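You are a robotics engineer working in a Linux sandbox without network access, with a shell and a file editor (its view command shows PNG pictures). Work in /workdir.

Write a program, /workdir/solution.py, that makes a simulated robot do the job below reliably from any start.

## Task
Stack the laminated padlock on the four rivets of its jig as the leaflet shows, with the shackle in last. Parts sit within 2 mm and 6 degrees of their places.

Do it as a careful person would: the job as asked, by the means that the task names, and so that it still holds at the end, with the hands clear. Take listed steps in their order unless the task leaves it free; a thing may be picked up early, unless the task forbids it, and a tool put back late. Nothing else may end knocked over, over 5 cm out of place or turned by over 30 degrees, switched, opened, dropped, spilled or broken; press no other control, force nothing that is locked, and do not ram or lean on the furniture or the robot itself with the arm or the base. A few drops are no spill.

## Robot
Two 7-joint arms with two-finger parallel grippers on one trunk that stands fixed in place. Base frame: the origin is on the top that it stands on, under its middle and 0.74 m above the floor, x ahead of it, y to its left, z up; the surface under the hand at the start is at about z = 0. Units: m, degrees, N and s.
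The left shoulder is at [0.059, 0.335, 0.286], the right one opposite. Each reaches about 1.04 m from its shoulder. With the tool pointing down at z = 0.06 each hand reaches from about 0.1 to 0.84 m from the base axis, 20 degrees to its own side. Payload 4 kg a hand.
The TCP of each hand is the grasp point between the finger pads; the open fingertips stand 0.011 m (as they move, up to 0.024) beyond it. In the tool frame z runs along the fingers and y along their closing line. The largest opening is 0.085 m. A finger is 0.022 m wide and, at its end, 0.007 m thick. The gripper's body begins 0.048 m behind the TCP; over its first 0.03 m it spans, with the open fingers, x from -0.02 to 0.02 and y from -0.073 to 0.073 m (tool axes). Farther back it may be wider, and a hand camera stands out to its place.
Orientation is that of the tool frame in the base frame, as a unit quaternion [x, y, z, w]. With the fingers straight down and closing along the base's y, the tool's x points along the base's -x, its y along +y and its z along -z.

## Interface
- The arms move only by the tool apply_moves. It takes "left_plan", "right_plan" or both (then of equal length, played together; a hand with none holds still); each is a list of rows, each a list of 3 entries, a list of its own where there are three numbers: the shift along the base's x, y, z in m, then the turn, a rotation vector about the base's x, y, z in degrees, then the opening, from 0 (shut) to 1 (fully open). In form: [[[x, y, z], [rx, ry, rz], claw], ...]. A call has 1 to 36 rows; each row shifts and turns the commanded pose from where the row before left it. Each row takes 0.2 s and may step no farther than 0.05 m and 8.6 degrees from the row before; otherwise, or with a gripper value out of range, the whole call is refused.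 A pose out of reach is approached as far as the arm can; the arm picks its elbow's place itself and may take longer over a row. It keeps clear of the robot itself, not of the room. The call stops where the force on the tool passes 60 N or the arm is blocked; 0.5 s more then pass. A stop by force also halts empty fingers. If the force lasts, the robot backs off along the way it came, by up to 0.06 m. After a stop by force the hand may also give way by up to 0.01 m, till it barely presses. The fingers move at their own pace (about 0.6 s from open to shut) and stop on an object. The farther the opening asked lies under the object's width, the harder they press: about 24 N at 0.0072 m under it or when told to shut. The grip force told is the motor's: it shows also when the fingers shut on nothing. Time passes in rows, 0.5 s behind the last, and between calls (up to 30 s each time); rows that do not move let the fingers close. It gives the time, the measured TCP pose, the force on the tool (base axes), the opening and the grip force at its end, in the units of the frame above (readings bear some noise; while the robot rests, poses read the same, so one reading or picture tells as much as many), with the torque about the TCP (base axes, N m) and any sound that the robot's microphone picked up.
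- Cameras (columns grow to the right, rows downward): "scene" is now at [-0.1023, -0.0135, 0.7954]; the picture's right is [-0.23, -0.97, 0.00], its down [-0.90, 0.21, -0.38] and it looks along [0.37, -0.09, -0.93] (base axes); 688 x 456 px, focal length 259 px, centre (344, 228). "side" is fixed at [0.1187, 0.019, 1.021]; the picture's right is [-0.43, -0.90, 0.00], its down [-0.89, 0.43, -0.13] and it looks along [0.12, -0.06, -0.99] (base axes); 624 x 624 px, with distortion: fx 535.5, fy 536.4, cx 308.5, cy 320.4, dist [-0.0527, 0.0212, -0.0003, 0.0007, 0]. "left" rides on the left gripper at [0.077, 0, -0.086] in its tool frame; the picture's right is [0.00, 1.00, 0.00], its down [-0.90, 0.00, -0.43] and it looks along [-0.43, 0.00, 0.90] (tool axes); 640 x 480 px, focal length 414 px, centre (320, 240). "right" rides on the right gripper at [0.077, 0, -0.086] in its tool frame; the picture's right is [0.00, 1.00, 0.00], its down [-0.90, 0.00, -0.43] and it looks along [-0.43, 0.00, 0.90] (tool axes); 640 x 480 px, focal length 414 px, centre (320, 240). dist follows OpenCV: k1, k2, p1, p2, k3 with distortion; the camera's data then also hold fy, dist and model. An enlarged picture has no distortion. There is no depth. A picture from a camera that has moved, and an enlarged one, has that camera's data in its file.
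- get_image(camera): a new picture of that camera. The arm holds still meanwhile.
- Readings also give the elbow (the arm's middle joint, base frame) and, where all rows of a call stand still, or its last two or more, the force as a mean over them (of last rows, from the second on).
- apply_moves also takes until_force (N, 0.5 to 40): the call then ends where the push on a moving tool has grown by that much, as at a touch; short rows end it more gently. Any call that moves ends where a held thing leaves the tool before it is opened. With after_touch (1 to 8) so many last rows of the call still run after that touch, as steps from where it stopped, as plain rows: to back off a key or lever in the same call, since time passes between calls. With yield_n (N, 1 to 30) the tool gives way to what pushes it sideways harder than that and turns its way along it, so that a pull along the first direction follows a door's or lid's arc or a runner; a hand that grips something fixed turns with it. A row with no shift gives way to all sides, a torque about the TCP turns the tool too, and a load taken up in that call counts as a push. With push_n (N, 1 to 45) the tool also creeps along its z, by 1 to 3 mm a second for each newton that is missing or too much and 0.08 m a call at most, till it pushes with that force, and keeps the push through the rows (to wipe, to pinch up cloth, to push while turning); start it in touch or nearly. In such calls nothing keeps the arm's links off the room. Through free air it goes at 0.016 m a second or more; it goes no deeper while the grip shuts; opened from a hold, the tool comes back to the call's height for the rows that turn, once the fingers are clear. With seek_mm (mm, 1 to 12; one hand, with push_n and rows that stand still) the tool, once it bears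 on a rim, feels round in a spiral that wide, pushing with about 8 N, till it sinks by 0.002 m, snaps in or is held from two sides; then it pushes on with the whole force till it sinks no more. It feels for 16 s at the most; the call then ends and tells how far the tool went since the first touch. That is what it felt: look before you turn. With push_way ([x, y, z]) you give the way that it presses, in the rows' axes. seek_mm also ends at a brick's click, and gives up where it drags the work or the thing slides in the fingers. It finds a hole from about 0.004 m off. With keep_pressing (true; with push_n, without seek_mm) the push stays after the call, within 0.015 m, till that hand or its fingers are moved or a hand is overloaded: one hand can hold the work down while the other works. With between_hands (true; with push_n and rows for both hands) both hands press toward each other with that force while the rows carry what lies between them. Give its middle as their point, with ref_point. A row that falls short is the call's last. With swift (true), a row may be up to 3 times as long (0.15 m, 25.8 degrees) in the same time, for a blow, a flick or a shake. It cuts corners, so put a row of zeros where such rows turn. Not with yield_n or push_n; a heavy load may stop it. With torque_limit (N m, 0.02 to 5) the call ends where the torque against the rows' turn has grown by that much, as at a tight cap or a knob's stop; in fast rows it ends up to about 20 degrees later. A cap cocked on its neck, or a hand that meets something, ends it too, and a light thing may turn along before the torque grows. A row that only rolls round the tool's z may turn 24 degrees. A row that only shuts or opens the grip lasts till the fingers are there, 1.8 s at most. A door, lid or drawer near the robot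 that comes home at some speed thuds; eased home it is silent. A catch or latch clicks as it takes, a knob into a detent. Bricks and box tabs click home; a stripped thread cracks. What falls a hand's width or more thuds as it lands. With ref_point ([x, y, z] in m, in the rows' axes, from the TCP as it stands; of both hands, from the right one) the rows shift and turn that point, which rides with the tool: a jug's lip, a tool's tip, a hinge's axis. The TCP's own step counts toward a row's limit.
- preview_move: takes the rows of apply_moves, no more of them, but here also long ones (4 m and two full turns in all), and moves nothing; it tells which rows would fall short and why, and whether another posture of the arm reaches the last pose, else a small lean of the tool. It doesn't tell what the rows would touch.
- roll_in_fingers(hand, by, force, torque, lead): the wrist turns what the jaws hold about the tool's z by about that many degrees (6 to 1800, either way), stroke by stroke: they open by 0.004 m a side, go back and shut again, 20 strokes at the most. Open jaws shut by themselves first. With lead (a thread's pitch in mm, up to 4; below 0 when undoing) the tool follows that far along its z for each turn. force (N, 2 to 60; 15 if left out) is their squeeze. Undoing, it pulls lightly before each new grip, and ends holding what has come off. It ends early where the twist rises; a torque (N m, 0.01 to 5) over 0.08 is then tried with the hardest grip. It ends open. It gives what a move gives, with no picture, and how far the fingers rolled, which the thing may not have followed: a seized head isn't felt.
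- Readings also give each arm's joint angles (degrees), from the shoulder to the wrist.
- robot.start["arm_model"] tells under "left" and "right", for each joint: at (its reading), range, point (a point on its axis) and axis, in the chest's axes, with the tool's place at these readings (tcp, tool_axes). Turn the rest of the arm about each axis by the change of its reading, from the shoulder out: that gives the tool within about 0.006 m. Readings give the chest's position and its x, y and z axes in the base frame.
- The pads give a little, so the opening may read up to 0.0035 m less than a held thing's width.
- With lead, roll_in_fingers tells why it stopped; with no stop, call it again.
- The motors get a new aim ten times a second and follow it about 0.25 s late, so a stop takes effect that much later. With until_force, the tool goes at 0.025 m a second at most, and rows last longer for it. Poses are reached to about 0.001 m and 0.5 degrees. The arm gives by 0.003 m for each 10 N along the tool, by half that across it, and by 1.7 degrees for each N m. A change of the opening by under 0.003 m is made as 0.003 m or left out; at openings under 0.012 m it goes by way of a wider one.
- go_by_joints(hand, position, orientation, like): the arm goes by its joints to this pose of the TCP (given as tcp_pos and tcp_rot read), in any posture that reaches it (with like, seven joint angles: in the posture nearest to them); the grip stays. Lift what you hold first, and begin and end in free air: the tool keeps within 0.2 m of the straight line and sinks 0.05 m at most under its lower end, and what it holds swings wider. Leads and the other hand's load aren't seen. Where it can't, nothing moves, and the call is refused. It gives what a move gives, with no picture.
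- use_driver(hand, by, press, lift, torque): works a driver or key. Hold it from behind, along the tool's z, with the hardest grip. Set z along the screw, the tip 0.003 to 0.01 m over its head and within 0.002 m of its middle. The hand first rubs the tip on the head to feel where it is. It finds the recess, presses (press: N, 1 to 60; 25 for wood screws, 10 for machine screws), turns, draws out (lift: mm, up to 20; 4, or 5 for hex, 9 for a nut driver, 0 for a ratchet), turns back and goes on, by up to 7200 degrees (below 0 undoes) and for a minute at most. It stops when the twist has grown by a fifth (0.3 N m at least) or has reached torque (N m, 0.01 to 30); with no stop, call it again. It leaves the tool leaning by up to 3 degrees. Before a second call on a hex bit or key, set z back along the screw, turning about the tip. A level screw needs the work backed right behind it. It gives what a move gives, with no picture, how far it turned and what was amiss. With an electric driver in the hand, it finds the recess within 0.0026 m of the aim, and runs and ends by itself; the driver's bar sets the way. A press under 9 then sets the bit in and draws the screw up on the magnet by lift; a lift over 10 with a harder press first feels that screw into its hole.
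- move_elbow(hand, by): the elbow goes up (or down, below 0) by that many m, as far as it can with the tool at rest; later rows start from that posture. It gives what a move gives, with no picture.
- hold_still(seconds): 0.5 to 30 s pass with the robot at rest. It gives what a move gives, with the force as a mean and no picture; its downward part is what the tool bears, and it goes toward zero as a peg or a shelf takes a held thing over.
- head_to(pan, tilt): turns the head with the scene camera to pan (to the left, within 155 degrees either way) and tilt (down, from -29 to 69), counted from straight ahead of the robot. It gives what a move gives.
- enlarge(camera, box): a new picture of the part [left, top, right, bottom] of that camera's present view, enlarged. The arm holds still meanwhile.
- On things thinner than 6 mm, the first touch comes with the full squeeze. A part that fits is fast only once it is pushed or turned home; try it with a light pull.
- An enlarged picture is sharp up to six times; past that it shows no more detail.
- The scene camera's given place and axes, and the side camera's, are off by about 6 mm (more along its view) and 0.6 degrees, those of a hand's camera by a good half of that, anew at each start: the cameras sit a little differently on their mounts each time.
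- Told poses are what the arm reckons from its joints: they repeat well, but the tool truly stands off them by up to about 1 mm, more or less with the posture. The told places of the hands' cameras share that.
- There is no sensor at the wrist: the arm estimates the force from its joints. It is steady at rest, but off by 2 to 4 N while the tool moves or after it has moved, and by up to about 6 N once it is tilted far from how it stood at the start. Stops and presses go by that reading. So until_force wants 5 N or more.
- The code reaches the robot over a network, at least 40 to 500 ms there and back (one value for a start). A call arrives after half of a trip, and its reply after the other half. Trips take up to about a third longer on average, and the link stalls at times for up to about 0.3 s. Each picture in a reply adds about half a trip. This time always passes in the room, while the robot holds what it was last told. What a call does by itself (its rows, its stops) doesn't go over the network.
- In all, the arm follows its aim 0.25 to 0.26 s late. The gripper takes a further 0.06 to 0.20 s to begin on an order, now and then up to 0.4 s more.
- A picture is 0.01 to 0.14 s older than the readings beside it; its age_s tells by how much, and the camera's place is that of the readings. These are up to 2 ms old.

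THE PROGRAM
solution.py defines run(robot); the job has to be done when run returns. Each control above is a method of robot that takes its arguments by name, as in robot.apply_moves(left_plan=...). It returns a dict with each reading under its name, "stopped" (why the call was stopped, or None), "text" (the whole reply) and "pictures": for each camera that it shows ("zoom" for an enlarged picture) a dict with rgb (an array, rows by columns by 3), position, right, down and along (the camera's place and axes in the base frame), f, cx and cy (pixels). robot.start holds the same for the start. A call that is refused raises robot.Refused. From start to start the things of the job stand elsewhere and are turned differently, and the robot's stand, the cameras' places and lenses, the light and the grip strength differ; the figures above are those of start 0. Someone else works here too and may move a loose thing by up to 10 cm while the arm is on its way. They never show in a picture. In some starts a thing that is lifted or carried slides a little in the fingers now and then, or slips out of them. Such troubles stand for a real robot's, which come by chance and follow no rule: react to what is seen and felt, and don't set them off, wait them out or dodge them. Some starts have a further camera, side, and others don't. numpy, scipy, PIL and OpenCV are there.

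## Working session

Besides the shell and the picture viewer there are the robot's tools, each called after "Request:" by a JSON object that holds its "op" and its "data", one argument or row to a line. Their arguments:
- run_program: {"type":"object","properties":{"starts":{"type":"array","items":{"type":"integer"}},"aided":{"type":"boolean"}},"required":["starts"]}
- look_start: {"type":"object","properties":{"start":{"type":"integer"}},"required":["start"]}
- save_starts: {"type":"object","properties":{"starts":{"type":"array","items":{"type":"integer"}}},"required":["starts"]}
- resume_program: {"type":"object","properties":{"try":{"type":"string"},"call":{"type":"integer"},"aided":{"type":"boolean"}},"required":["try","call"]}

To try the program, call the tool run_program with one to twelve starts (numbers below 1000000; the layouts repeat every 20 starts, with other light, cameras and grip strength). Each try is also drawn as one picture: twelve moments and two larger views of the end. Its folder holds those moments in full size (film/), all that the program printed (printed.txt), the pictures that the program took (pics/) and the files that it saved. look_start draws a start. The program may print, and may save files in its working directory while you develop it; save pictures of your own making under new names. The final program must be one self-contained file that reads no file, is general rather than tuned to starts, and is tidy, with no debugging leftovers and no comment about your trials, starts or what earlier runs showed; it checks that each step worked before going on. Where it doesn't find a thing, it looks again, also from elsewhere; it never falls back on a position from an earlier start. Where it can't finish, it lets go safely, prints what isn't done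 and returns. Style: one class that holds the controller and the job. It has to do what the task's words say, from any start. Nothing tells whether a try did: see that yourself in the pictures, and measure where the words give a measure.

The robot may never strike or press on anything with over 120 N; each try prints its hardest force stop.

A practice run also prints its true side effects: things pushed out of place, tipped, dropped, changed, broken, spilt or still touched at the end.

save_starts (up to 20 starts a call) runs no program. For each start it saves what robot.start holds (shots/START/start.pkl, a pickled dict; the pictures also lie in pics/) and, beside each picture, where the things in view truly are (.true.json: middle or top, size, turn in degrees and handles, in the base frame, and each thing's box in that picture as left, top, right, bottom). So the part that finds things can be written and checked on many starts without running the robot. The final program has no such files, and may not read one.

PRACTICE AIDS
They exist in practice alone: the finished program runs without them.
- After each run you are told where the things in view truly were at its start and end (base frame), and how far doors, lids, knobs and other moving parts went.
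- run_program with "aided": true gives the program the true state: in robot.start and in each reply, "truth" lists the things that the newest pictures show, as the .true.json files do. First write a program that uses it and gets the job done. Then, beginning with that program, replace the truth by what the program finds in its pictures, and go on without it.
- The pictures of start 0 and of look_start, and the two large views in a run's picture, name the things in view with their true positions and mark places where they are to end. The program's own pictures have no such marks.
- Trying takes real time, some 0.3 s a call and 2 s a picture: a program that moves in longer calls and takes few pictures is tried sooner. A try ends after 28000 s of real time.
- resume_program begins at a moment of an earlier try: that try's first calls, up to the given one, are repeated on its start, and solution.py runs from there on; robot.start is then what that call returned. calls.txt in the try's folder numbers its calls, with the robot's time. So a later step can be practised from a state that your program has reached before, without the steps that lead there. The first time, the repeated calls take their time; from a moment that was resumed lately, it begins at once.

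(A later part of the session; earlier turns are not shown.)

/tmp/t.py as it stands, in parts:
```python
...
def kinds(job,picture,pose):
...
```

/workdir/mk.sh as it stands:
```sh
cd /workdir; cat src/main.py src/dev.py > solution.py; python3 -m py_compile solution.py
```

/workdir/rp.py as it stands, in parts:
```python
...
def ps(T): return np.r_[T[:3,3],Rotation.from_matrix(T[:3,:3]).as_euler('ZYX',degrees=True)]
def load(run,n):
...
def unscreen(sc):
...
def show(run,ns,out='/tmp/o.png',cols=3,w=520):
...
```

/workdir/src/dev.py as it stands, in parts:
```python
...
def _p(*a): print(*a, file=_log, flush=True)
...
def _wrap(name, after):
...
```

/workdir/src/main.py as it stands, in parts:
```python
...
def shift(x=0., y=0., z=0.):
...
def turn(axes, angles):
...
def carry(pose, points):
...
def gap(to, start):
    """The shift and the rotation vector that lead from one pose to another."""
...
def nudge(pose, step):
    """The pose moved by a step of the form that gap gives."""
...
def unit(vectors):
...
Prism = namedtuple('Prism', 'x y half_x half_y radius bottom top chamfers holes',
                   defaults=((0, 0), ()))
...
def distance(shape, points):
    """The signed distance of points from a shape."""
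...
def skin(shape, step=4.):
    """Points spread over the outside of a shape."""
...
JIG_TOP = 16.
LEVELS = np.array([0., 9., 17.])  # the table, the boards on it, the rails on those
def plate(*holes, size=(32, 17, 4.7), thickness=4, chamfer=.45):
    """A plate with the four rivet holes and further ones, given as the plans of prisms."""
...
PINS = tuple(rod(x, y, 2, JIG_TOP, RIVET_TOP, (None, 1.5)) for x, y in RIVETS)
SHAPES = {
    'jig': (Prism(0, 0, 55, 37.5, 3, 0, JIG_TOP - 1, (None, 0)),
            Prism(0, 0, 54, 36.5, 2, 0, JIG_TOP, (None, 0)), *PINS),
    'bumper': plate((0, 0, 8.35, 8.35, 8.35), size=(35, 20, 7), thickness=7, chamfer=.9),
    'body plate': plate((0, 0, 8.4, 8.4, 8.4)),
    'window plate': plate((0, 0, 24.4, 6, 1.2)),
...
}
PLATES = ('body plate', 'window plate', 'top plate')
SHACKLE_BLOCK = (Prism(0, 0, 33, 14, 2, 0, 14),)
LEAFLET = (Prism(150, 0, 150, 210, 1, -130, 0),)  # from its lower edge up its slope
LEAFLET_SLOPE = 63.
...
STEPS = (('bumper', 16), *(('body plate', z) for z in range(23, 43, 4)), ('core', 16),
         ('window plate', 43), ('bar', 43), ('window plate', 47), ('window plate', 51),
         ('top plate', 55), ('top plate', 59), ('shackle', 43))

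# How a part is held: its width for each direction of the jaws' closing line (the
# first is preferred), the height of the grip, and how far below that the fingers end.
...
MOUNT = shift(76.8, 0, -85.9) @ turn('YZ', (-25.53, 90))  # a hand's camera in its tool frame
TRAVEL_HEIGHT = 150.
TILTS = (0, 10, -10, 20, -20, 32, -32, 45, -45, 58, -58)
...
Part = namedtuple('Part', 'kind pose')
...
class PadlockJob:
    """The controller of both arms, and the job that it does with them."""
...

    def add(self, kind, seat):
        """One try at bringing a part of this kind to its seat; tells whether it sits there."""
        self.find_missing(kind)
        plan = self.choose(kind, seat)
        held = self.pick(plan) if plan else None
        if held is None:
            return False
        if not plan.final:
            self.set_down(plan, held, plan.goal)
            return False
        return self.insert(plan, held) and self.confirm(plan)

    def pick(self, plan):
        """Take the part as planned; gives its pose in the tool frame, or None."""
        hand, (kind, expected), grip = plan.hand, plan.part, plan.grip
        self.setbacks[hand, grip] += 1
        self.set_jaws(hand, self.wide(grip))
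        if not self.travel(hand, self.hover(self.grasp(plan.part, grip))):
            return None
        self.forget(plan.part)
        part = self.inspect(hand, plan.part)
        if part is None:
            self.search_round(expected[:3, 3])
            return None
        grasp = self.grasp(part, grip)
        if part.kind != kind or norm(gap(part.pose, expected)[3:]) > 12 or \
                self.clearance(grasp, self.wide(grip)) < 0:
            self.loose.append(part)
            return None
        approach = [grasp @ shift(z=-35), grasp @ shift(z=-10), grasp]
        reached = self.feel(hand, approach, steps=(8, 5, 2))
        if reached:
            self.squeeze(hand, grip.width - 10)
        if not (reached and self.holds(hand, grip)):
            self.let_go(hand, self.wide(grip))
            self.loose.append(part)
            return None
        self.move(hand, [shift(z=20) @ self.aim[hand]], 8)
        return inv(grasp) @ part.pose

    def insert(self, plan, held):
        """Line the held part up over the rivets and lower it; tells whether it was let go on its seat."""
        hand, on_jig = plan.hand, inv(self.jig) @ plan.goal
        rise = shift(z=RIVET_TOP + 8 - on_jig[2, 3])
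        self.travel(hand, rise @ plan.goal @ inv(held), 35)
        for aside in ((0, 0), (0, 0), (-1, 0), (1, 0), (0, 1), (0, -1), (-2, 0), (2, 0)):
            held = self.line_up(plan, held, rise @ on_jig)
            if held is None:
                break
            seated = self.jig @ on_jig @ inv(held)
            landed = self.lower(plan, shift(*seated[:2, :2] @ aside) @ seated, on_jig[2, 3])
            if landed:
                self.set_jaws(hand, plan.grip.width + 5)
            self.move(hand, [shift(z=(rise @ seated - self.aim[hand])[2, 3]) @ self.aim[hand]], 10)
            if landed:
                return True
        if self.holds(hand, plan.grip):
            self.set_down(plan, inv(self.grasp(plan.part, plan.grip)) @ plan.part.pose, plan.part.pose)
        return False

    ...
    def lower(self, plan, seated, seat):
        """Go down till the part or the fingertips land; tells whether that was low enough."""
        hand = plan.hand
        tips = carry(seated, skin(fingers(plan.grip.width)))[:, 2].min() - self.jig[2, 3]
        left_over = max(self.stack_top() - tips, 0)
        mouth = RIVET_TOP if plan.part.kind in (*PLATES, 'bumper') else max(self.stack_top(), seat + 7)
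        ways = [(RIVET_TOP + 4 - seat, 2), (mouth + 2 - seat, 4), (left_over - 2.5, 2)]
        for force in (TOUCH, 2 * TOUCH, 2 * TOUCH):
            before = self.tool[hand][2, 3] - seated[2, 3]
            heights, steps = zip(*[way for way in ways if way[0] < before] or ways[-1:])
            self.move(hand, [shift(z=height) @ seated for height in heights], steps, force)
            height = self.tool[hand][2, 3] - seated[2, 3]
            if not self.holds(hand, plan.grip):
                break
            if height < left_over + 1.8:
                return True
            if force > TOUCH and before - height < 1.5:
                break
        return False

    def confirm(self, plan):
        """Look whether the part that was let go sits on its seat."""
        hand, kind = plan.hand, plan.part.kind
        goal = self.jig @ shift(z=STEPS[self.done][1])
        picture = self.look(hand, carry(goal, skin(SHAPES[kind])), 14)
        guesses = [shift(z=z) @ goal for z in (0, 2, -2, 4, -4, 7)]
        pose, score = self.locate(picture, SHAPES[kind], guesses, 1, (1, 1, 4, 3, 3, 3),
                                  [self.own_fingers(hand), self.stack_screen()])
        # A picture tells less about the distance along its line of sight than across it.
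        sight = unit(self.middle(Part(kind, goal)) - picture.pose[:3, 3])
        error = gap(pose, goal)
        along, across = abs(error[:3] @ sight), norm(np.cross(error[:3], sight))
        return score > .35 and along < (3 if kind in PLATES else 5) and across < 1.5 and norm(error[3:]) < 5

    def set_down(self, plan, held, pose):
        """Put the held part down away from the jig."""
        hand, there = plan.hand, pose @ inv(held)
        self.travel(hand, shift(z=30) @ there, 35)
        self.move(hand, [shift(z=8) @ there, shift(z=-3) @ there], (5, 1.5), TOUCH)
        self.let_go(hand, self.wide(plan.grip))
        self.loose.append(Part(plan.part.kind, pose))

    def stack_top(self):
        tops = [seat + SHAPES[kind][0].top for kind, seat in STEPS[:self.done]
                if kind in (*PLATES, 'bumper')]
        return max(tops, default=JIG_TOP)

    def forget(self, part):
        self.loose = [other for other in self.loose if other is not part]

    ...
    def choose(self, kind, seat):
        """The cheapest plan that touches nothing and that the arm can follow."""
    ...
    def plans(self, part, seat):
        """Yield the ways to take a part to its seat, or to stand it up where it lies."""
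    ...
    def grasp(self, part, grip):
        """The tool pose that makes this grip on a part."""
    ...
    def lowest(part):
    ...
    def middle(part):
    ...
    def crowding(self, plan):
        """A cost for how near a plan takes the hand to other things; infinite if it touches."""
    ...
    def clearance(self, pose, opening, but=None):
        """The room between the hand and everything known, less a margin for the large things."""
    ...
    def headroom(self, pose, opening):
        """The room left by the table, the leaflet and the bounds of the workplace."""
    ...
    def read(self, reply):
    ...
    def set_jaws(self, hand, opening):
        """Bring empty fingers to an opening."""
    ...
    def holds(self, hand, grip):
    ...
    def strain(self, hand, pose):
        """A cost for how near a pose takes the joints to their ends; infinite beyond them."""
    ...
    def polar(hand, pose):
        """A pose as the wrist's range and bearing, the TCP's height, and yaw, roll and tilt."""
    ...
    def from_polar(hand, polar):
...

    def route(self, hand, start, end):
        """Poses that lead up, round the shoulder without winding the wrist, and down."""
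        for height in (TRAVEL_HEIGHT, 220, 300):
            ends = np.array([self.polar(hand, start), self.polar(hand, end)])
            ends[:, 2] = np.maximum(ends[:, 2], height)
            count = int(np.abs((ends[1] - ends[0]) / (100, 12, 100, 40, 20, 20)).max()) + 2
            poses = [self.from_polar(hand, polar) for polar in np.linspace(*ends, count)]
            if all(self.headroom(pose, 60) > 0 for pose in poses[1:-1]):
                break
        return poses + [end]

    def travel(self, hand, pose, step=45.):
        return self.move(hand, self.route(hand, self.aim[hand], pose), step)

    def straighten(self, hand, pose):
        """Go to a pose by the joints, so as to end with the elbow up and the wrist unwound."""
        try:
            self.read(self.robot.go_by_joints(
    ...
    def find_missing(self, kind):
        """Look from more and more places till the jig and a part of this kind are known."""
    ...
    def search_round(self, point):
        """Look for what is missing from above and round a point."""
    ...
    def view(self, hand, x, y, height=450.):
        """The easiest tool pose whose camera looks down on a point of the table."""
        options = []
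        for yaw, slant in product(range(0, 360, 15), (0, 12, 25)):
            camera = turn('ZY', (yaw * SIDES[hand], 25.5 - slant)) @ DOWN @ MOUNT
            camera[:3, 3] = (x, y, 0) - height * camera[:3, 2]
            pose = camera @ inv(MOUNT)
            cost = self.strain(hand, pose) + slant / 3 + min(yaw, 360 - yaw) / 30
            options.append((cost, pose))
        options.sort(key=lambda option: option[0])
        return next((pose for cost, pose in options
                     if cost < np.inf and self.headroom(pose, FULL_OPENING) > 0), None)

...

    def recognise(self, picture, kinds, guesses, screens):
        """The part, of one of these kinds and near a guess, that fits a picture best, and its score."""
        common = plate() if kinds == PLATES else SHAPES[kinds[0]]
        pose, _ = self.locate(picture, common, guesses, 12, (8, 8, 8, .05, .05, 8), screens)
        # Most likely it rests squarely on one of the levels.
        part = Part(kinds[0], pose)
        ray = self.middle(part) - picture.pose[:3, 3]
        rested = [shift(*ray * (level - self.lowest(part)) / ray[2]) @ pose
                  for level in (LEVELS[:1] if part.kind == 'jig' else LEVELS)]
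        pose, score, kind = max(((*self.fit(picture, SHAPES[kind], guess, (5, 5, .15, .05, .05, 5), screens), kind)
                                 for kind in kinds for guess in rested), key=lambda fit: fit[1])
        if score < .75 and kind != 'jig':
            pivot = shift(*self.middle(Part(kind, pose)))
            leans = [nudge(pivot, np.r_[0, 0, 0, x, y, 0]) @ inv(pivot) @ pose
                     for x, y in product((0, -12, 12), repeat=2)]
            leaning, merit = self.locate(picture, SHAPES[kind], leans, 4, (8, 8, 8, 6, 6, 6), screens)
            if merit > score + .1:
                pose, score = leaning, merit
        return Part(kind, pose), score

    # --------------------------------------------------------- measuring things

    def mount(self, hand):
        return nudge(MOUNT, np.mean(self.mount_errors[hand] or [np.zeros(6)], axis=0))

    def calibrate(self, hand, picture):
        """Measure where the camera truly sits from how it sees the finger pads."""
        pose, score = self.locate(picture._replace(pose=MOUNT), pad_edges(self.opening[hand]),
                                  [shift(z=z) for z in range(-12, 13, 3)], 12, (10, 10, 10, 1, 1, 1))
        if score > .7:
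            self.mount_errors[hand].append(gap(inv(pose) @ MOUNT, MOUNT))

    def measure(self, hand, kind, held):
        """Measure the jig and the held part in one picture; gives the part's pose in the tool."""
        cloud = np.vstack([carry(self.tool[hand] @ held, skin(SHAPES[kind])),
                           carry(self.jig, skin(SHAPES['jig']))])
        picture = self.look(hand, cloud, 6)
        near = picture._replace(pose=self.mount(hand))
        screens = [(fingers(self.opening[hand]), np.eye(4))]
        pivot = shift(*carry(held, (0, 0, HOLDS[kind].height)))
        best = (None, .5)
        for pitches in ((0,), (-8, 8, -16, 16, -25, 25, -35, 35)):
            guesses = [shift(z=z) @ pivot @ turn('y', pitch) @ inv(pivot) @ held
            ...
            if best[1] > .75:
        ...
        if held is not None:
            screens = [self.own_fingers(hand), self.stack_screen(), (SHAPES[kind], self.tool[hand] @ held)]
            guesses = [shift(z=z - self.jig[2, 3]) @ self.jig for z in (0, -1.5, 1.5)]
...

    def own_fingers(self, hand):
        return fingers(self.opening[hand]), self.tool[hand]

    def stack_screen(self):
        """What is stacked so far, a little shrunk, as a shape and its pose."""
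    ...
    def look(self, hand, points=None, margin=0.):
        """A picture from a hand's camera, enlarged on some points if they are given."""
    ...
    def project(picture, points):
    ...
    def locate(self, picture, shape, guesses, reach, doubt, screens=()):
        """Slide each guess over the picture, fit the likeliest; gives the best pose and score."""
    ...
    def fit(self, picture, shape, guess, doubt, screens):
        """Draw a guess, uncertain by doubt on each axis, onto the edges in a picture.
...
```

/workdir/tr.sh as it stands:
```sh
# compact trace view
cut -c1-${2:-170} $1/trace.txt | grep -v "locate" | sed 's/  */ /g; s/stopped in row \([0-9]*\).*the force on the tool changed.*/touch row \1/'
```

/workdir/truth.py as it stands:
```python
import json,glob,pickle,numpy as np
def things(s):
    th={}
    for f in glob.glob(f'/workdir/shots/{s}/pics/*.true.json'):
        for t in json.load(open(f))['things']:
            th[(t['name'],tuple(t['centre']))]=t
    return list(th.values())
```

```bash
cd /workdir && cat > ed.py <<'E'
"""tiny editing helpers for src/main.py"""
s=open('/workdir/src/main.py').read()
def rep(a,b,n=1):
    global s
    assert s.count(a)==n,(s.count(a),a)
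    s=s.replace(a,b)
def cut(a,b,new):
    global s
    assert s.count(a)==1,(s.count(a),a)
    i=s.index(a); j=s.index(b,i)
    s=s[:i]+new+s[j:]
def save():
    open('/workdir/src/main.py','w').write(s)
E
python3 - <<'E'
from ed import *
rep("""# How a part is held:""",'''

def raised(shape, z):
    return tuple(p._replace(bottom=p.bottom + z, top=p.top + z, holes=raised(p.holes, z)) for p in shape)


def stack(count):
    """The stack after so many steps, as a shape with only its uppermost edges, and its height."""
    layers = [raised(SHAPES[kind], seat) for kind, seat in STEPS[:count] if kind in LAYERS]
    if not layers:
        return SHAPES['jig'][:2], JIG_TOP
    (top,) = layers[-1]
    return (top, Prism(0, 0, 32, 17, 4.7, JIG_TOP, top.bottom, (None, None))), top.top


# How a part is held:''')
rep("""PLATES = ('body plate', 'window plate', 'top plate')
""","""PLATES = ('body plate', 'window plate', 'top plate')
LAYERS = ('bumper', *PLATES)
""")
cut("    def add(self","    def pick(",'''    def add(self, kind, seat):
        """One try at bringing a part of this kind to its seat; tells whether it sits there."""
        self.find_missing(kind)
        plan = self.choose(kind, seat)
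        held = self.pick(plan) if plan else None
        if held is None:
            return False
        if not plan.final:
            self.set_down(plan, held, plan.goal)
            return False
        self.insert(plan, held)
        where = self.tool[plan.hand][:3, 3]
        if norm(where[:2] - self.jig[:2, 3]) < 40 and self.confirm(plan):
            return True
        self.search_round(where)
        return False

''')
rep('''        """Line the held part up over the rivets and lower it; tells whether it was let go on its seat."""''','''        """Line the held part up over the rivets, lower it and let go; failing that, take it back."""''')
rep("""            if landed:
                return True
        if self.holds(hand, plan.grip):
            self.set_down(plan, inv(self.grasp(plan.part, plan.grip)) @ plan.part.pose, plan.part.pose)
        return False
""","""            if landed:
                return
        if self.holds(hand, plan.grip):
            self.set_down(plan, inv(self.grasp(plan.part, plan.grip)) @ plan.part.pose, plan.part.pose)
""")
rep("plan.part.kind in (*PLATES, 'bumper') else","plan.part.kind in LAYERS else")
rep("(left_over - 2.5, 2)]","(left_over - 3, 2)]")
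rep("height < left_over + 1.8","height < left_over + 2.8")
cut("    def confirm(","    def set_down(",'''    def confirm(self, plan):
        """Look whether the part sits on its seat."""
        hand, (kind, seat) = plan.hand, STEPS[self.done]
        self.set_jaws(hand, plan.grip.width + 5)
        goal = self.jig @ shift(z=seat)
        cloud = np.vstack([carry(goal, skin(SHAPES[kind])), carry(self.jig, skin(stack(self.done)[0] + PINS))])
        picture = self.look(hand, cloud, 6)
        screens = [self.own_fingers(hand), (PINS, self.jig)]
        guesses = [shift(z=z) @ goal for z in (0, 2, -2, 4, -4, 7)]
        pose, score = self.locate(picture, SHAPES[kind], guesses, 1.6, (1, 1, 4, 3, 3, 3),
                                  screens + [self.stack_screen()])
        # A picture tells less about the distance along its line of sight than across it.
        sight = unit(self.middle(Part(kind, goal)) - picture.pose[:3, 3])
        error = gap(pose, goal)
        along, across = abs(error[:3] @ sight), norm(np.cross(error[:3], sight))
        if score < .35 or along > (2.3 if kind in PLATES else 6) or across > 2 or norm(error[3:]) > 6:
            return False
        if kind in LAYERS:
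            self.place_jig(pose @ shift(z=-seat))
        return True

''')
cut("    def stack_top(","    def forget(",'''    def stack_top(self):
        return stack(self.done)[1]

''')
cut("            screens = [self.own_fingers(hand), self.stack_screen(), (SHAPES[kind]","    def own_fingers(",'''            screens = [self.own_fingers(hand), (SHAPES[kind], self.tool[hand] @ held)]
            pose, score = self.locate(picture, stack(self.done)[0] + PINS, [self.jig], 5,
                                      (3, 3, .2, .05, .05, 1), screens)
            if score > .3:
                self.place_jig(pose)
        return held

    def place_jig(self, pose):
        self.jig = shift(*pose[:3, 3]) @ turn('z', np.degrees(np.arctan2(pose[1, 0], pose[0, 0])))

''')
cut("    def recognise(","    # --------------------------------------------------------- measuring things",'''    def recognise(self, picture, kinds, guesses, screens):
        """The part, of one of these kinds and near a guess, that fits a picture best, and its score."""
        kind, shape = kinds[0], plate() if kinds == PLATES else SHAPES[kinds[0]]
        # Most likely it rests squarely on one of the levels.
        squared = [self.squared(Part(kind, guess)) for guess in guesses]
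        pose, _ = self.locate(picture, shape, squared, 12, (8, 8, 8, .05, .05, 8), screens)
        ray = self.middle(Part(kind, pose)) - picture.pose[:3, 3]
        rested = [shift(*ray * (level - self.lowest(Part(kind, pose))) / ray[2]) @ pose
                  for level in (LEVELS[:1] if kind == 'jig' else LEVELS)]
        pose, score = max((self.fit(picture, shape, guess, (5, 5, .15, .05, .05, 5), screens)
                           for guess in rested), key=lambda fit: fit[1])
        if score < .75 and kind != 'jig':
            pivot = shift(*self.middle(Part(kind, pose)))
            leans = [nudge(pivot, np.r_[0, 0, 0, x, y, 0]) @ inv(pivot) @ pose
                     for x, y in product((0, -10, 10, -20, 20), repeat=2)]
            leaning, merit = self.locate(picture, shape, leans + guesses[:9], 5, (8, 8, 8, 6, 6, 6), screens)
            if merit > score + .12:
                pose, score = leaning, merit
        if kinds == PLATES:
            likeness, kind = max((self.likeness(picture, kind, pose), kind) for kind in PLATES)
            score *= np.clip(likeness / .6, .5, 1)
        return Part(kind, pose), score

    def squared(self, part):
        """A part's pose, turned about its middle so that its most upright axis is plumb."""
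        up = part.pose[:3, np.abs(part.pose[2, :3]).argmax()]
        rotation = Rotation.align_vectors([(0, 0, np.sign(up[2]))], [up])[0]
        pivot = shift(*self.middle(part))
        return nudge(pivot, np.r_[0, 0, 0, rotation.as_rotvec(degrees=True)]) @ inv(pivot) @ part.pose

    def likeness(self, picture, kind, pose):
        """How well the holes of a kind of plate match where its face shows another colour."""
        x, y = np.meshgrid(np.arange(-22., 23), np.arange(-12., 13))
        face = np.dstack([x, y, np.full_like(x, 4)])
        pixels = self.project(picture, carry(pose, face)).astype(np.float32)
        logs = np.log(cv2.remap(picture.rgb, pixels, None, cv2.INTER_LINEAR) + 8.)
        unlike = np.sqrt(norm(logs - (logs[0] + logs[-1]) / 2, axis=2))
        hole = distance(SHAPES[kind], face - (0, 0, 2)) > 0
        return (unlike[hole].mean() - unlike[~hole].mean()) * hole.std() / (unlike.std() + 1e-6)

''')
cut("    def route(self","    def travel(",'''    def route(self, hand, start, end):
        """Poses that lead up, round the shoulder without winding the wrist, and down."""
        options = []
        for height, reach in product((TRAVEL_HEIGHT, 220, 300), (1000, 400, 300)):
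            first, last = self.polar(hand, start), self.polar(hand, end)
            first[2], last[2] = max(first[2], height), max(last[2], height)
            count = int(np.abs((last - first) / (100, 12, 100, 30, 20, 20)).max()) + 2
            way = np.linspace(first, last, count)
            way[:, 0] = np.minimum(way[:, 0], reach)
            poses = [self.from_polar(hand, polar) for polar in (first, *way, last)]
            room = min(self.headroom(pose, 60) for pose in poses[1:-1])
            options.append((room, poses[1:-1] if reach == 1000 else poses))
            if room > 0:
                break
        return max(options, key=lambda option: option[0])[1] + [end]

''')
rep("cost = self.strain(hand, pose) + slant / 3 + min(yaw, 360 - yaw) / 30","cost = self.strain(hand, pose) + slant / 3 + abs(yaw) / 30")
rep("for yaw, slant in product(range(0, 360, 15), (0, 12, 25)):","for yaw, slant in product(range(-15, 136, 15), (0, 12, 25)):")
rep("TRAVEL_HEIGHT = 150.","TRAVEL_HEIGHT = 145.")
save()
d=open('src/dev.py').read()
d+='''
_sq = PadlockJob.squeeze
def _sq2(self, hand, opening):
    _sq(self, hand, opening); self._t0 = self._r['clock']; self._at = self.tool[hand][:3, 3].copy(); _p(f'    squeeze t={self._t0} w {self.opening[hand]:.1f} force {self._r[hand + "_grip_force"]}')
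PadlockJob.squeeze = _sq2
def _mv2(s, r, h, poses, steps=45, touch=None):
    if 'left the tool' in (s._r['stopped'] or ''):
        m = f'LOST {STEPS[s.done][0]} after {s._r["clock"] - s._t0:.1f}s, moved {s.tool[h][:3, 3] - s._at}, to jig {s.tool[h][:3, 3] - s.jig[:3, 3]}'
        _p(m); print(m)
_wrap('move', _mv2)
def _tr(self, pic, hand, points=None, margin=0):
    pass
'''
open('src/dev.py','w').write(d)
E
sh mk.sh; python3 -c "
import sys; sys.path.insert(0,'/workdir')
from rp import *
R='/workdir/runs/017_start2'
for n in (15,27,63):
    job,pic,d=load(R,n); r=d['rec']; p,s=job.recognise(pic,r['kinds'],r['guesses'],unscreen(r['screens'])); print(p.kind,s,ps(p.pose))
"
```

```text
shackle 0.435855093618981 [284.7  143.82  11.11  86.15 -19.49   8.94]
window plate 0.5925832221707859 [ 241.34 -202.39    9.01  102.14   -0.     -0.  ]
window plate 0.8927230924166061 [266.71 295.68  17.06  89.13   0.     0.  ]
```

Request:
{"op": "run_program", "data": {
  "starts": [4,5,7,8,9,10],
  "aided": true
}}

```text
start 4: the program ran to its end; ended at 438 s after 252 calls; force stops 0; side effects: none; picture: runs/018_start4/film.png
truly, at the start (base frame, m): blue bumper middle [0.233, -0.141, 0.021], turned -93.0 degrees; silver body plate middle [0.25, 0.132, 0.019], turned -86.0 degrees; silver body plate middle [0.386, 0.237, 0.019], turned -86.0 degrees; silver body plate middle [0.235, 0.32, 0.019], turned -86.0 degrees; silver body plate middle [0.322, 0.138, 0.019], turned -86.0 degrees; silver body plate middle [0.314, 0.231, 0.019], turned -86.0 degrees; black window plate middle [0.393, 0.143, 0.019], turned -86.0 degrees; black window plate middle [0.307, 0.325, 0.019], turned -86.0 degrees; black window plate middle [0.305, -0.145, 0.019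], turned -93.0 degrees; gold top plate middle [0.243, 0.226, 0.019], turned -86.0 degrees; gold top plate middle [0.379, 0.331, 0.019], turned -86.0 degrees; brass lock core middle [0.202, -0.264, 0.026], turned 86.0 degrees; red locking bar middle [0.3, -0.233, 0.015], turned -93.0 degrees; loose shackle middle [0.374, -0.185, 0.045], turned -93.0 degrees; laminated padlock leaflet middle [0.569, 0.035, 0.133], turned -92.0 degrees; rivet jig middle [0.335, 0.02, 0.034], turned -90.0 degrees
truly, at the end (base frame, m): blue bumper middle [0.334, 0.019, 0.02], turned -91.0 degrees; silver body plate middle [0.334, 0.019, 0.029], turned -90.0 degrees; silver body plate middle [0.335, 0.019, 0.041], turned -90.0 degrees; silver body plate middle [0.334, 0.019, 0.025], turned -91.0 degrees; silver body plate middle [0.335, 0.019, 0.033], turned -90.0 degrees; silver body plate middle [0.335, 0.019, 0.037], turned -90.0 degrees; black window plate middle [0.335, 0.019, 0.049], turned -91.0 degrees; black window plate middle [0.335, 0.019, 0.053], turned -91.0 degrees; black window plate middle [0.334, 0.019, 0.045], turned -91.0 degrees; gold top plate middle [0.335, 0.019, 0.057], turned -91.0 degrees; gold top plate middle [0.335, 0.019, 0.061], turned -91.0 degrees; brass lock core middle [0.334, 0.019, 0.033], turned 77.0 degrees; red locking bar middle [0.335, 0.019, 0.049], turned -91.0 degrees; loose shackle middle [0.335, 0.019, 0.079], turned -91.0 degrees; plate board middle [0.314, 0.231, 0.009], turned -86.0 degrees; padlock parts board middle [0.303, -0.182, 0.012], turned -93.0 degrees
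LOST bar after 3.5s, moved [ 34.6 143.6 106.2], to jig [  -0.9 -108.6  145.4]
retry bar 43; The padlock is stacked.

start 5: the program ran to its end; ended at 240 s after 136 calls; force stops 0; side effects: none; picture: runs/018_start5/film.png
truly, at the start (base frame, m): blue bumper middle [0.23, -0.321, 0.021], turned -89.0 degrees; silver body plate middle [0.241, 0.013, 0.019], turned -82.0 degrees; silver body plate middle [0.371, 0.125, 0.019], turned -82.0 degrees; silver body plate middle [0.216, 0.199, 0.019], turned -82.0 degrees; silver body plate middle [0.312, 0.022, 0.019], turned -82.0 degrees; silver body plate middle [0.3, 0.115, 0.019], turned -82.0 degrees; black window plate middle [0.383, 0.032, 0.019], turned -82.0 degrees; black window plate middle [0.287, 0.209, 0.019], turned -82.0 degrees; black window plate middle [0.302, -0.319, 0.019], turned -89.0 degrees; gold top plate middle [0.228, 0.106, 0.019], turned -82.0 degrees; gold top plate middle [0.358, 0.218, 0.019], turned -82.0 degrees; brass lock core middle [0.454, -0.465, 0.017], turned 62.0 degrees; red locking bar middle [0.265, -0.402, 0.015], turned -79.0 degrees; loose shackle middle [0.375, -0.353, 0.045], turned -89.0 degrees; laminated padlock leaflet middle [0.564, -0.089, 0.133], turned -86.0 degrees; padlock parts board middle [0.303, -0.355, 0.012], turned -89.0 degrees
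truly, at the end (base frame, m): blue bumper middle [0.335, -0.13, 0.02], turned -91.0 degrees; silver body plate middle [0.335, -0.13, 0.025], turned -91.0 degrees; silver body plate middle [0.335, -0.13, 0.037], turned -91.0 degrees; silver body plate middle [0.335, -0.13, 0.041], turned -91.0 degrees; silver body plate middle [0.335, -0.13, 0.029], turned -91.0 degrees; silver body plate middle [0.335, -0.13, 0.033], turned -91.0 degrees; black window plate middle [0.383, 0.032, 0.019], turned -82.0 degrees; black window plate middle [0.287, 0.209, 0.019], turned -82.0 degrees; black window plate middle [0.302, -0.319, 0.019], turned -89.0 degrees; gold top plate middle [0.228, 0.106, 0.019], turned -82.0 degrees; gold top plate middle [0.358, 0.218, 0.019], turned -82.0 degrees; brass lock core middle [0.323, -0.253, 0.008], turned -117.0 degrees; red locking bar middle [0.265, -0.402, 0.015], turned -79.0 degrees; loose shackle middle [0.375, -0.353, 0.045], turned -89.0 degrees; padlock parts board middle [0.303, -0.355, 0.012], turned -89.0 degrees
LOST core after 4.5s, moved [-55.8 258.9 101.5], to jig [ 63.1 -74.2 145.9]
retry core 16; retry core 16; retry core 16; retry core 16; retry core 16; retry core 16; retry core 16; retry core 16; retry core 16; retry core 16; retry core 16; retry core 16; Stopped: the core did not get to its place. Not stacked: core, window plate, bar, window plate, window plate, top plate, top plate, shackle

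start 7: the program ran to its end; ended at 261 s after 228 calls; force stops 0; side effects: none; picture: runs/018_start7/film.png
truly, at the start (base frame, m): blue bumper middle [0.228, -0.247, 0.021], turned -88.0 degrees; silver body plate middle [0.212, 0.099, 0.019], turned -103.0 degrees; silver body plate middle [0.373, 0.159, 0.019], turned -103.0 degrees; silver body plate middle [0.253, 0.283, 0.019], turned -103.0 degrees; silver body plate middle [0.282, 0.084, 0.019], turned -103.0 degrees; silver body plate middle [0.303, 0.175, 0.019], turned -103.0 degrees; black window plate middle [0.353, 0.068, 0.019], turned -103.0 degrees; black window plate middle [0.324, 0.267, 0.019], turned -103.0 degrees; black window plate middle [0.3, -0.244, 0.019], turned -88.0 degrees; gold top plate middle [0.233, 0.191, 0.019], turned -103.0 degrees; gold top plate middle [0.394, 0.251, 0.019], turned -103.0 degrees; brass lock core middle [0.221, -0.398, 0.017], turned 13.0 degrees; red locking bar middle [0.348, -0.302, 0.015], turned -80.0 degrees; loose shackle middle [0.373, -0.277, 0.045], turned -88.0 degrees; laminated padlock leaflet middle [0.575, -0.115, 0.133], turned -91.0 degrees; plate board middle [0.303, 0.175, 0.009], turned -103.0 degrees
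truly, at the end (base frame, m): blue bumper middle [0.335, -0.081, 0.02], turned -89.0 degrees; silver body plate middle [0.335, -0.081, 0.033], turned -89.0 degrees; silver body plate middle [0.335, -0.08, 0.041], turned -89.0 degrees; silver body plate middle [0.335, -0.08, 0.037], turned -89.0 degrees; silver body plate middle [0.335, -0.081, 0.025], turned -88.0 degrees; silver body plate middle [0.335, -0.081, 0.029], turned -89.0 degrees; black window plate middle [0.353, 0.068, 0.019], turned -103.0 degrees; black window plate middle [0.324, 0.267, 0.019], turned -103.0 degrees; black window plate middle [0.336, -0.081, 0.045], turned -89.0 degrees; gold top plate middle [0.233, 0.191, 0.019], turned -103.0 degrees; gold top plate middle [0.394, 0.251, 0.019], turned -103.0 degrees; brass lock core middle [0.336, -0.081, 0.033], turned 16.0 degrees; red locking bar middle [0.348, -0.302, 0.015], turned -80.0 degrees; loose shackle middle [0.373, -0.276, 0.045], turned -88.0 degrees; padlock parts board middle [0.301, -0.28, 0.012], turned -88.0 degrees; plate board middle [0.303, 0.175, 0.009], turned -103.0 degrees
retry bar 43; retry bar 43; retry bar 43; retry bar 43; retry bar 43; retry bar 43; retry bar 43; retry bar 43; retry bar 43; retry bar 43; retry bar 43; retry bar 43; Stopped: the bar did not get to its place. Not stacked: bar, window plate, window plate, top plate, top plate, shackle

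start 8: the program ran to its end; ended at 407 s after 236 calls; force stops 0; side effects: none; picture: runs/018_start8/film.png
truly, at the start (base frame, m): blue bumper middle [0.186, -0.213, 0.021], turned -95.0 degrees; silver body plate middle [0.181, 0.131, 0.019], turned -97.0 degrees; silver body plate middle [0.336, 0.206, 0.019], turned -97.0 degrees; silver body plate middle [0.205, 0.317, 0.019], turned -97.0 degrees; silver body plate middle [0.252, 0.122, 0.019], turned -97.0 degrees; silver body plate middle [0.264, 0.215, 0.019], turned -97.0 degrees; black window plate middle [0.324, 0.112, 0.019], turned -97.0 degrees; black window plate middle [0.276, 0.308, 0.019], turned -97.0 degrees; black window plate middle [0.258, -0.219, 0.019], turned -95.0 degrees; gold top plate middle [0.193, 0.224, 0.019], turned -97.0 degrees; gold top plate middle [0.348, 0.299, 0.019], turned -97.0 degrees; brass lock core middle [0.168, -0.003, 0.017], turned -55.0 degrees; red locking bar middle [0.292, -0.303, 0.015], turned -114.0 degrees; loose shackle middle [0.327, -0.261, 0.045], turned -95.0 degrees; laminated padlock leaflet middle [0.532, -0.044, 0.133], turned -90.0 degrees; rivet jig middle [0.285, -0.03, 0.034], turned -90.0 degrees
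truly, at the end (base frame, m): blue bumper middle [0.286, -0.03, 0.02], turned -90.0 degrees; silver body plate middle [0.285, -0.03, 0.033], turned -90.0 degrees; silver body plate middle [0.285, -0.03, 0.025], turned -90.0 degrees; silver body plate middle [0.285, -0.03, 0.029], turned -90.0 degrees; silver body plate middle [0.285, -0.03, 0.037], turned -90.0 degrees; silver body plate middle [0.285, -0.03, 0.041], turned -90.0 degrees; black window plate middle [0.285, -0.03, 0.053], turned -90.0 degrees; black window plate middle [0.285, -0.03, 0.045], turned -90.0 degrees; black window plate middle [0.285, -0.03, 0.049], turned -90.0 degrees; gold top plate middle [0.285, -0.03, 0.061], turned -90.0 degrees; gold top plate middle [0.285, -0.03, 0.057], turned -90.0 degrees; brass lock core middle [0.285, -0.03, 0.033], turned -56.0 degrees; red locking bar middle [0.285, -0.031, 0.049], turned -90.0 degrees; loose shackle middle [0.285, -0.03, 0.079], turned -90.0 degrees; padlock parts board middle [0.255, -0.255, 0.012], turned -95.0 degrees; plate board middle [0.264, 0.215, 0.009], turned -97.0 degrees
retry shackle 43; The padlock is stacked.

start 9: the program ran to its end; ended at 473 s after 259 calls; force stops 0; side effects: none; picture: runs/018_start9/film.png
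truly, at the start (base frame, m): blue bumper middle [0.183, -0.209, 0.021], turned -90.0 degrees; silver body plate middle [0.178, 0.147, 0.019], turned -92.0 degrees; silver body plate middle [0.325, 0.236, 0.019], turned -92.0 degrees; silver body plate middle [0.184, 0.335, 0.019], turned -92.0 degrees; silver body plate middle [0.25, 0.145, 0.019], turned -92.0 degrees; silver body plate middle [0.253, 0.239, 0.019], turned -92.0 degrees; black window plate middle [0.322, 0.142, 0.019], turned -92.0 degrees; black window plate middle [0.256, 0.332, 0.019], turned -92.0 degrees; black window plate middle [0.255, -0.209, 0.019], turned -90.0 degrees; gold top plate middle [0.181, 0.241, 0.019], turned -92.0 degrees; gold top plate middle [0.328, 0.33, 0.019], turned -92.0 degrees; brass lock core middle [0.196, -0.089, 0.017], turned 48.0 degrees; red locking bar middle [0.255, -0.297, 0.015], turned -90.0 degrees; loose shackle middle [0.327, -0.245, 0.045], turned -90.0 degrees; laminated padlock leaflet middle [0.497, 0.024, 0.133], turned -87.0 degrees; rivet jig middle [0.285, -0.03, 0.034], turned -90.0 degrees
truly, at the end (base frame, m): blue bumper middle [0.284, -0.031, 0.02], turned -90.0 degrees; silver body plate middle [0.284, -0.031, 0.037], turned -90.0 degrees; silver body plate middle [0.284, -0.031, 0.041], turned -91.0 degrees; silver body plate middle [0.284, -0.031, 0.033], turned -91.0 degrees; silver body plate middle [0.285, -0.031, 0.025], turned -90.0 degrees; silver body plate middle [0.285, -0.031, 0.029], turned -90.0 degrees; black window plate middle [0.284, -0.031, 0.045], turned -91.0 degrees; black window plate middle [0.284, -0.031, 0.053], turned -90.0 degrees; black window plate middle [0.284, -0.031, 0.049], turned -90.0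 degrees; gold top plate middle [0.285, -0.031, 0.057], turned -90.0 degrees; gold top plate middle [0.285, -0.031, 0.061], turned -90.0 degrees; brass lock core middle [0.284, -0.031, 0.033], turned -12.0 degrees; red locking bar middle [0.284, -0.032, 0.049], turned -90.0 degrees; loose shackle middle [0.285, -0.031, 0.079], turned -90.0 degrees; padlock parts board middle [0.255, -0.245, 0.012], turned -90.0 degrees; plate board middle [0.253, 0.239, 0.009], turned -92.0 degrees
LOST bumper after 2.6s, moved [  6.8  10.3 112.6], to jig [ -94.7 -168.5  145.4]
retry bumper 16; LOST top plate after 2.9s, moved [ -0.2 -13.3 111.3], to jig [ 45.1 349.1 146.1]
retry top plate 59; The padlock is stacked.

start 10: the program ran to its end; ended at 445 s after 240 calls; force stops 0; side effects: none; picture: runs/018_start10/film.png
truly, at the start (base frame, m): blue bumper middle [0.192, -0.188, 0.021], turned -94.0 degrees; silver body plate middle [0.193, 0.111, 0.019], turned -88.0 degrees; silver body plate middle [0.333, 0.21, 0.019], turned -88.0 degrees; silver body plate middle [0.186, 0.299, 0.019], turned -88.0 degrees; silver body plate middle [0.265, 0.114, 0.019], turned -88.0 degrees; silver body plate middle [0.261, 0.208, 0.019], turned -88.0 degrees; black window plate middle [0.337, 0.116, 0.019], turned -88.0 degrees; black window plate middle [0.258, 0.302, 0.019], turned -88.0 degrees; black window plate middle [0.264, -0.193, 0.019], turned -94.0 degrees; gold top plate middle [0.19, 0.205, 0.019], turned -88.0 degrees; gold top plate middle [0.33, 0.304, 0.019], turned -88.0 degrees; brass lock core middle [0.221, -0.444, 0.017], turned 10.0 degrees; red locking bar middle [0.221, -0.286, 0.015], turned -116.0 degrees; loose shackle middle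 [0.333, -0.234, 0.045], turned -94.0 degrees; laminated padlock leaflet middle [0.509, -0.08, 0.133], turned -88.0 degrees; rivet jig middle [0.285, -0.03, 0.034], turned -90.0 degrees
truly, at the end (base frame, m): blue bumper middle [0.286, -0.03, 0.02], turned -90.0 degrees; silver body plate middle [0.286, -0.03, 0.033], turned -90.0 degrees; silver body plate middle [0.285, -0.03, 0.025], turned -90.0 degrees; silver body plate middle [0.285, -0.03, 0.041], turned -90.0 degrees; silver body plate middle [0.285, -0.03, 0.029], turned -90.0 degrees; silver body plate middle [0.286, -0.03, 0.037], turned -90.0 degrees; black window plate middle [0.285, -0.03, 0.045], turned -90.0 degrees; black window plate middle [0.285, -0.03, 0.053], turned -90.0 degrees; black window plate middle [0.285, -0.03, 0.049], turned -90.0 degrees; gold top plate middle [0.286, -0.03, 0.057], turned -90.0 degrees; gold top plate middle [0.286, -0.03, 0.061], turned -90.0 degrees; brass lock core middle [0.286, -0.03, 0.033], turned 124.0 degrees; red locking bar middle [0.285, -0.03, 0.049], turned -89.0 degrees; loose shackle middle [0.286, -0.03, 0.079], turned -90.0 degrees; padlock parts board middle [0.263, -0.231, 0.012], turned -93.0 degrees; plate board middle [0.261, 0.208, 0.009], turned -88.0 degrees
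retry shackle 43; The padlock is stacked.
```

```bash
cd /workdir && sh tr.sh runs/018_start5 150 | sed -n '/ADD body plate 39/,$p' | grep -v "^ADD core" | head -40; echo; sh tr.sh runs/018_start7 150 | sed -n '/ADD window plate 43/,$p' | head -12; echo;  sh tr.sh runs/018_start8 150 | sed -n '/ADD top plate 59/,$p' | head -30;  sh tr.sh runs/018_start10 150 | sed -n '/ADD top plate 59/,$p' | head -9
```

```text
ADD body plate 39 True t=209.2 cpu=16
 plan core [ 452.1 -466.4 -0. ] right (240, 16, 0) cost 1.3 final True yaw -211>-270 ok True
 recognise p52 core 0.90 [ 451.6 -464.4 -0. 4.1 0. -0. ]
 move right t=219.9 ok [-0.1 -0.1 -0.2 0.1 0.1 -0.2] F [0.1, -1.7, 0.8] w 26.8 
 squeeze t=221.5 w 15.9 force 34.0
 pick [ -0. 0. 43.7 -30. -0. -180. ] w 15.9 jig [ 332.5 -131.4 -1. 89.9 0. 0. ]
 move right t=226.0 SHORT [ 63.1 -74.2 26.1 -0.2 -0.2 18.1] F [1.4, -0.1, 0.3] w 5.6 stopped in row 14 (right hand): the held thing left the to
LOST core after 4.5s, moved [-55.8 258.9 101.5], to jig [ 63.1 -74.2 145.9]
 insert None
 recognise p54 core 0.78 [ 306.1 -248. 7.9 63.6 0. 90. ]
 scan right [ 417.6 -228.4 221. ] missing {} leaflet [464.3 -99.2 0. 4.5 -63. 0. ] mount [[-3.65, 0.93, 8.14, -0.24, 0.35, 0.2], [-3.7, 0.84

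ADD window plate 43 True t=248.5 cpu=16
 plan bar [ 353.6 -292.7 22.4] left (270, 11, 32) cost 35.2 final False yaw 16>135 ok False
 plan bar [ 353.6 -292.7 22.4] left (270, 11, 32) cost 35.2 final False yaw 16>90 ok False
 plan bar [ 353.6 -292.7 22.4] left (270, 11, 32) cost 37.1 final False yaw 16>180 ok False
 plan bar [ 353.6 -292.7 22.4] left (90, 11, -58) cost 39.4 final False yaw 196>225 ok False
 plan bar [ 353.6 -292.7 22.4] left (90, 11, -58) cost 40.8 final False yaw 196>-0 ok False
 plan bar [ 353.6 -292.7 22.4] left (90, 11, -58) cost 40.9 final False yaw 196>270 ok False
 plan bar [ 353.6 -292.7 22.4] left (90, 11, -58) cost 42.4 final False yaw 196>-45 ok False
ADD bar 43 False t=248.5 cpu=16
 plan bar [ 353.6 -292.7 22.4] left (270, 11, 32) cost 35.2 final False yaw 16>135 ok False
 plan bar [ 353.6 -292.7 22.4] left (270, 11, 32) cost 35.2 final False yaw 16>90 ok False
 plan bar [ 353.6 -292.7 22.4] left (270, 11, 32) cost 37.1 final False yaw 16>180 ok False

ADD top plate 59 True t=358.5 cpu=20
 plan shackle [260. 149.6 19.9] right (180, 47.6, 20) cost 6.7 final True yaw -119>-180 ok True
 recognise p66 shackle 0.08 [268.7 154.4 0. 153. -0. -0. ]
 scan right [291.7 149.2 220. ] missing {'shackle': 1} leaflet [435.7 -42.9 0. -0.5 -63. -0. ] mount [[-3.25, -2.53, 0.22, 0.25, -0.11, 0.26], 
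 scan right [347.4 204.3 269.5] missing {'shackle': 1} leaflet [435.7 -42.9 0. -0.5 -63. -0. ] mount [[-3.25, -2.53, 0.22, 0.25, -0.11, 0.26], 
 scan right [251.6 80. 269.7] missing {'shackle': 1} leaflet [435.7 -42.9 0. -0.5 -63. -0. ] mount [[-3.25, -2.53, 0.22, 0.25, -0.11, 0.26], 
 pick None w 84.8 jig [283.1 -29.5 -0.6 90.1 0. 0. ]
ADD shackle 43 False t=374.2 cpu=22
 recognise p71 shackle 0.83 [ 326.8 -260.5 9. 85.3 -0. -0. ]
 scan right [ 365.7 -357.1 339.7] missing {} leaflet [435.7 -42.9 0. -0.5 -63. -0. ] mount [[-3.25, -2.53, 0.22, 0.25, -0.11, 0.26], [-3.44, -
 plan shackle [ 326.8 -260.5 9. ] right (180, 47.6, 0) cost 3.3 final True yaw -185>-180 ok True
 recognise p72 shackle 0.68 [ 326.2 -259.8 8.9 84.9 -0. 0. ]
 move right t=389.9 ok [-0.2 -0.9 0.2 -0.2 -0.1 0.2] F [-1.4, 1.7, 0.8] w 58.9 
 squeeze t=391.3 w 47.5 force 31.2
 pick [ -0. 0. 52.6 -90. 0. -180. ] w 47.5 jig [283.1 -29.5 -0.6 90.1 0. 0. ]
 measure [ -1.3 -0.1 52.9 -90.2 0.3 -179.2] w 47.5 jig [284.1 -29.4 -0.8 90.1 0. 0. ]
 move right t=399.8 SHORT [-0. -0.3 3.8 0. -0. 0. ] F [-0.7, 0.6, 1.4] w 47.5 touch row 18
 lower True
 insert None
 confirm True
ADD shackle 43 True t=402.3 cpu=23
ADD top plate 59 True t=396.5 cpu=22
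 plan shackle [ 325.4 -253. -0.9] right (180, 47.6, 0) cost 2.8 final True yaw -169>-180 ok True
 recognise p74 shackle 0.42 [ 331.2 -234.9 9. 91.7 0. 0. ]
 recognise p76 shackle 0.83 [ 333.8 -234.7 -0. 86.9 0. 0. ]
 scan right [ 341.1 -280.5 219.9] missing {} leaflet [411.4 -84.6 0. 2.5 -63. 0. ] mount [[0.94, -0.27, -4.08, -0.11, -0.16, 0.09], [0.56, -
 pick None w 85.1 jig [284.2 -29.9 -0.5 90.3 0. 0. ]
ADD shackle 43 False t=407.7 cpu=23
 plan shackle [ 333.8 -234.7 -0. ] left (180, 47.6, 0) cost 3.6 final True yaw 177>180 ok True
 recognise p77 shackle 0.59 [ 334.4 -234.9 9. 86.7 -0. 0. ]
```

```bash
cd /workdir && cat > /tmp/t.py <<'E'
import sys,time,glob; sys.path.insert(0,'/workdir')
from rp import *
import truth
job,pic,d=load('/workdir/runs/018_start5',54)
part=Part('core',d['calls'][0]['result'][0]); job.loose.append(part)
print([(p.kind,ps(p.pose)[:4].round()) for p in job.loose])
pl=sorted(job.plans(part,16),key=lambda p:p.cost); print(len(pl))
seen=set()
for p in pl:
    if (p.grip,p.final) in seen: continue
    seen.add((p.grip,p.final))
    g=job.grasp(part,p.grip); th=p.goal@inv(part.pose)@g
    print(p.hand,tuple(p.grip),p.final,round(p.cost,1),job.crowding(p),'pick',round(job.clearance(g,27,part),1),round(job.headroom(g,27),1),'place',round(job.clearance(th,21,part),1),round(job.headroom(th,21),1))
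# score statistics
rows={}
for R in sorted(glob.glob('/workdir/runs/01[678]*')):
    th=truth.things(int(R.split('start')[1])%20)
    for f in sorted(glob.glob(R+'/p*.pkl')):
        dd=pickle.load(open(f,'rb'))
        if 'rec' in dd and dd['state']['done']==0:
            c=dd['calls'][0]; pose,s=c['result']; k=c['kind']; k='plate' if k in PLATES else k
            mid=job.middle(Part(c['kind'],pose))
            e=min([norm(np.array(t['centre'][:2])*1000-mid[:2]) for t in th if k in t['name'] and 'board' not in t['name']] or [0 if k=='jig' and s>.35 else 99])
            rows.setdefault((k,e<8),[]).append(round(float(s),2))
for k in sorted(rows): v=sorted(rows[k]); print(k,len(v),v[:8] if k[1] else v[-8:])
E
python3 /tmp/t.py; sh tr.sh runs/018_start7 | grep "recognise.* bar"; sh tr.sh runs/018_start10 | grep "recognise.* shackle"
```

```text
[('top plate', array([358., 216.,   9.,  98.])), ('window plate', array([287., 208.,  17.,  98.])), ('shackle', array([389.,  70.,  17.,  97.])), ('top plate', array([225., 105.,   9.,  98.])), ('window plate', array([383.,  31.,  17.,  98.])), ('window plate', array([ 299., -322.,   17.,   92.])), ('bar', array([ 262., -405.,    9.,  101.])), ('core', array([ 306., -248.,    8.,   64.]))]
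2
right (180, 16, 58) True 22.4 inf pick -49.2 -49.2 place -3.0 46.2
right (180, 16, 45) True 22.8 inf pick -18.3 -18.3 place -3.0 34.6
('bar', np.True_) 11 [0.72, 0.9, 0.94, 0.95, 0.95, 0.96, 0.96, 0.96]
('bumper', np.True_) 24 [0.57, 0.73, 0.81, 0.84, 0.85, 0.89, 0.9, 0.9]
('core', np.False_) 4 [0.2, 0.25, 0.26, 0.27]
('core', np.True_) 11 [0.79, 0.79, 0.8, 0.81, 0.83, 0.84, 0.84, 0.85]
('jig', False) 23 [0.18, 0.18, 0.2, 0.21, 0.22, 0.24, 0.25, 0.26]
('jig', True) 11 [0.43, 0.47, 0.48, 0.51, 0.52, 0.54, 0.54, 0.56]
('plate', np.False_) 33 [0.21, 0.22, 0.22, 0.22, 0.22, 0.24, 0.25, 0.26]
('plate', np.True_) 110 [0.58, 0.58, 0.58, 0.59, 0.6, 0.6, 0.6, 0.6]
('shackle', np.False_) 37 [0.3, 0.32, 0.36, 0.38, 0.41, 0.46, 0.51, 0.53]
('shackle', np.True_) 7 [0.46, 0.52, 0.56, 0.6, 0.61, 0.77, 0.77]
 recognise p24 bar 0.72 [ 353.6 -292.7 22.4 -168.2 90. -4.5]
 recognise p16 shackle 0.06 [600.4 212.9 9. 80. -0. -0. ]
 recognise p17 shackle 0.26 [283.7 124.6 2.7 103.3 18. 12.9]
 recognise p18 shackle 0.36 [414.6 72.4 9.3 92.8 14.1 -9.8]
 recognise p19 shackle 0.25 [571.6 106.7 4. 77.4 19.7 -23.8]
 recognise p20 shackle 0.20 [429.1 120.6 21.7 3.4 -0. 90. ]
 recognise p26 shackle 0.53 [ 325.4 -253. -0.9 101.2 6.5 2.7]
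 recognise p74 shackle 0.42 [ 331.2 -234.9 9. 91.7 0. 0. ]
 recognise p76 shackle 0.83 [ 333.8 -234.7 -0. 86.9 0. 0. ]
 recognise p77 shackle 0.59 [ 334.4 -234.9 9. 86.7 -0. 0. ]
```

```bash
cd /workdir && python3 - <<'E'
from rp import *
import os
ims=[]
for R,n in (('018_start10',26),('018_start10',74),('018_start10',76),('018_start10',77),('018_start7',24),('018_start8',71)):
    show('runs/'+R,[n],out='/tmp/a.png',w=530); ims.append(cv2.imread('/tmp/a.png'))
cv2.imwrite('/tmp/o.png',np.vstack([np.hstack(ims[:3]),np.hstack(ims[3:])]))
E
```

```text
(no output)
```

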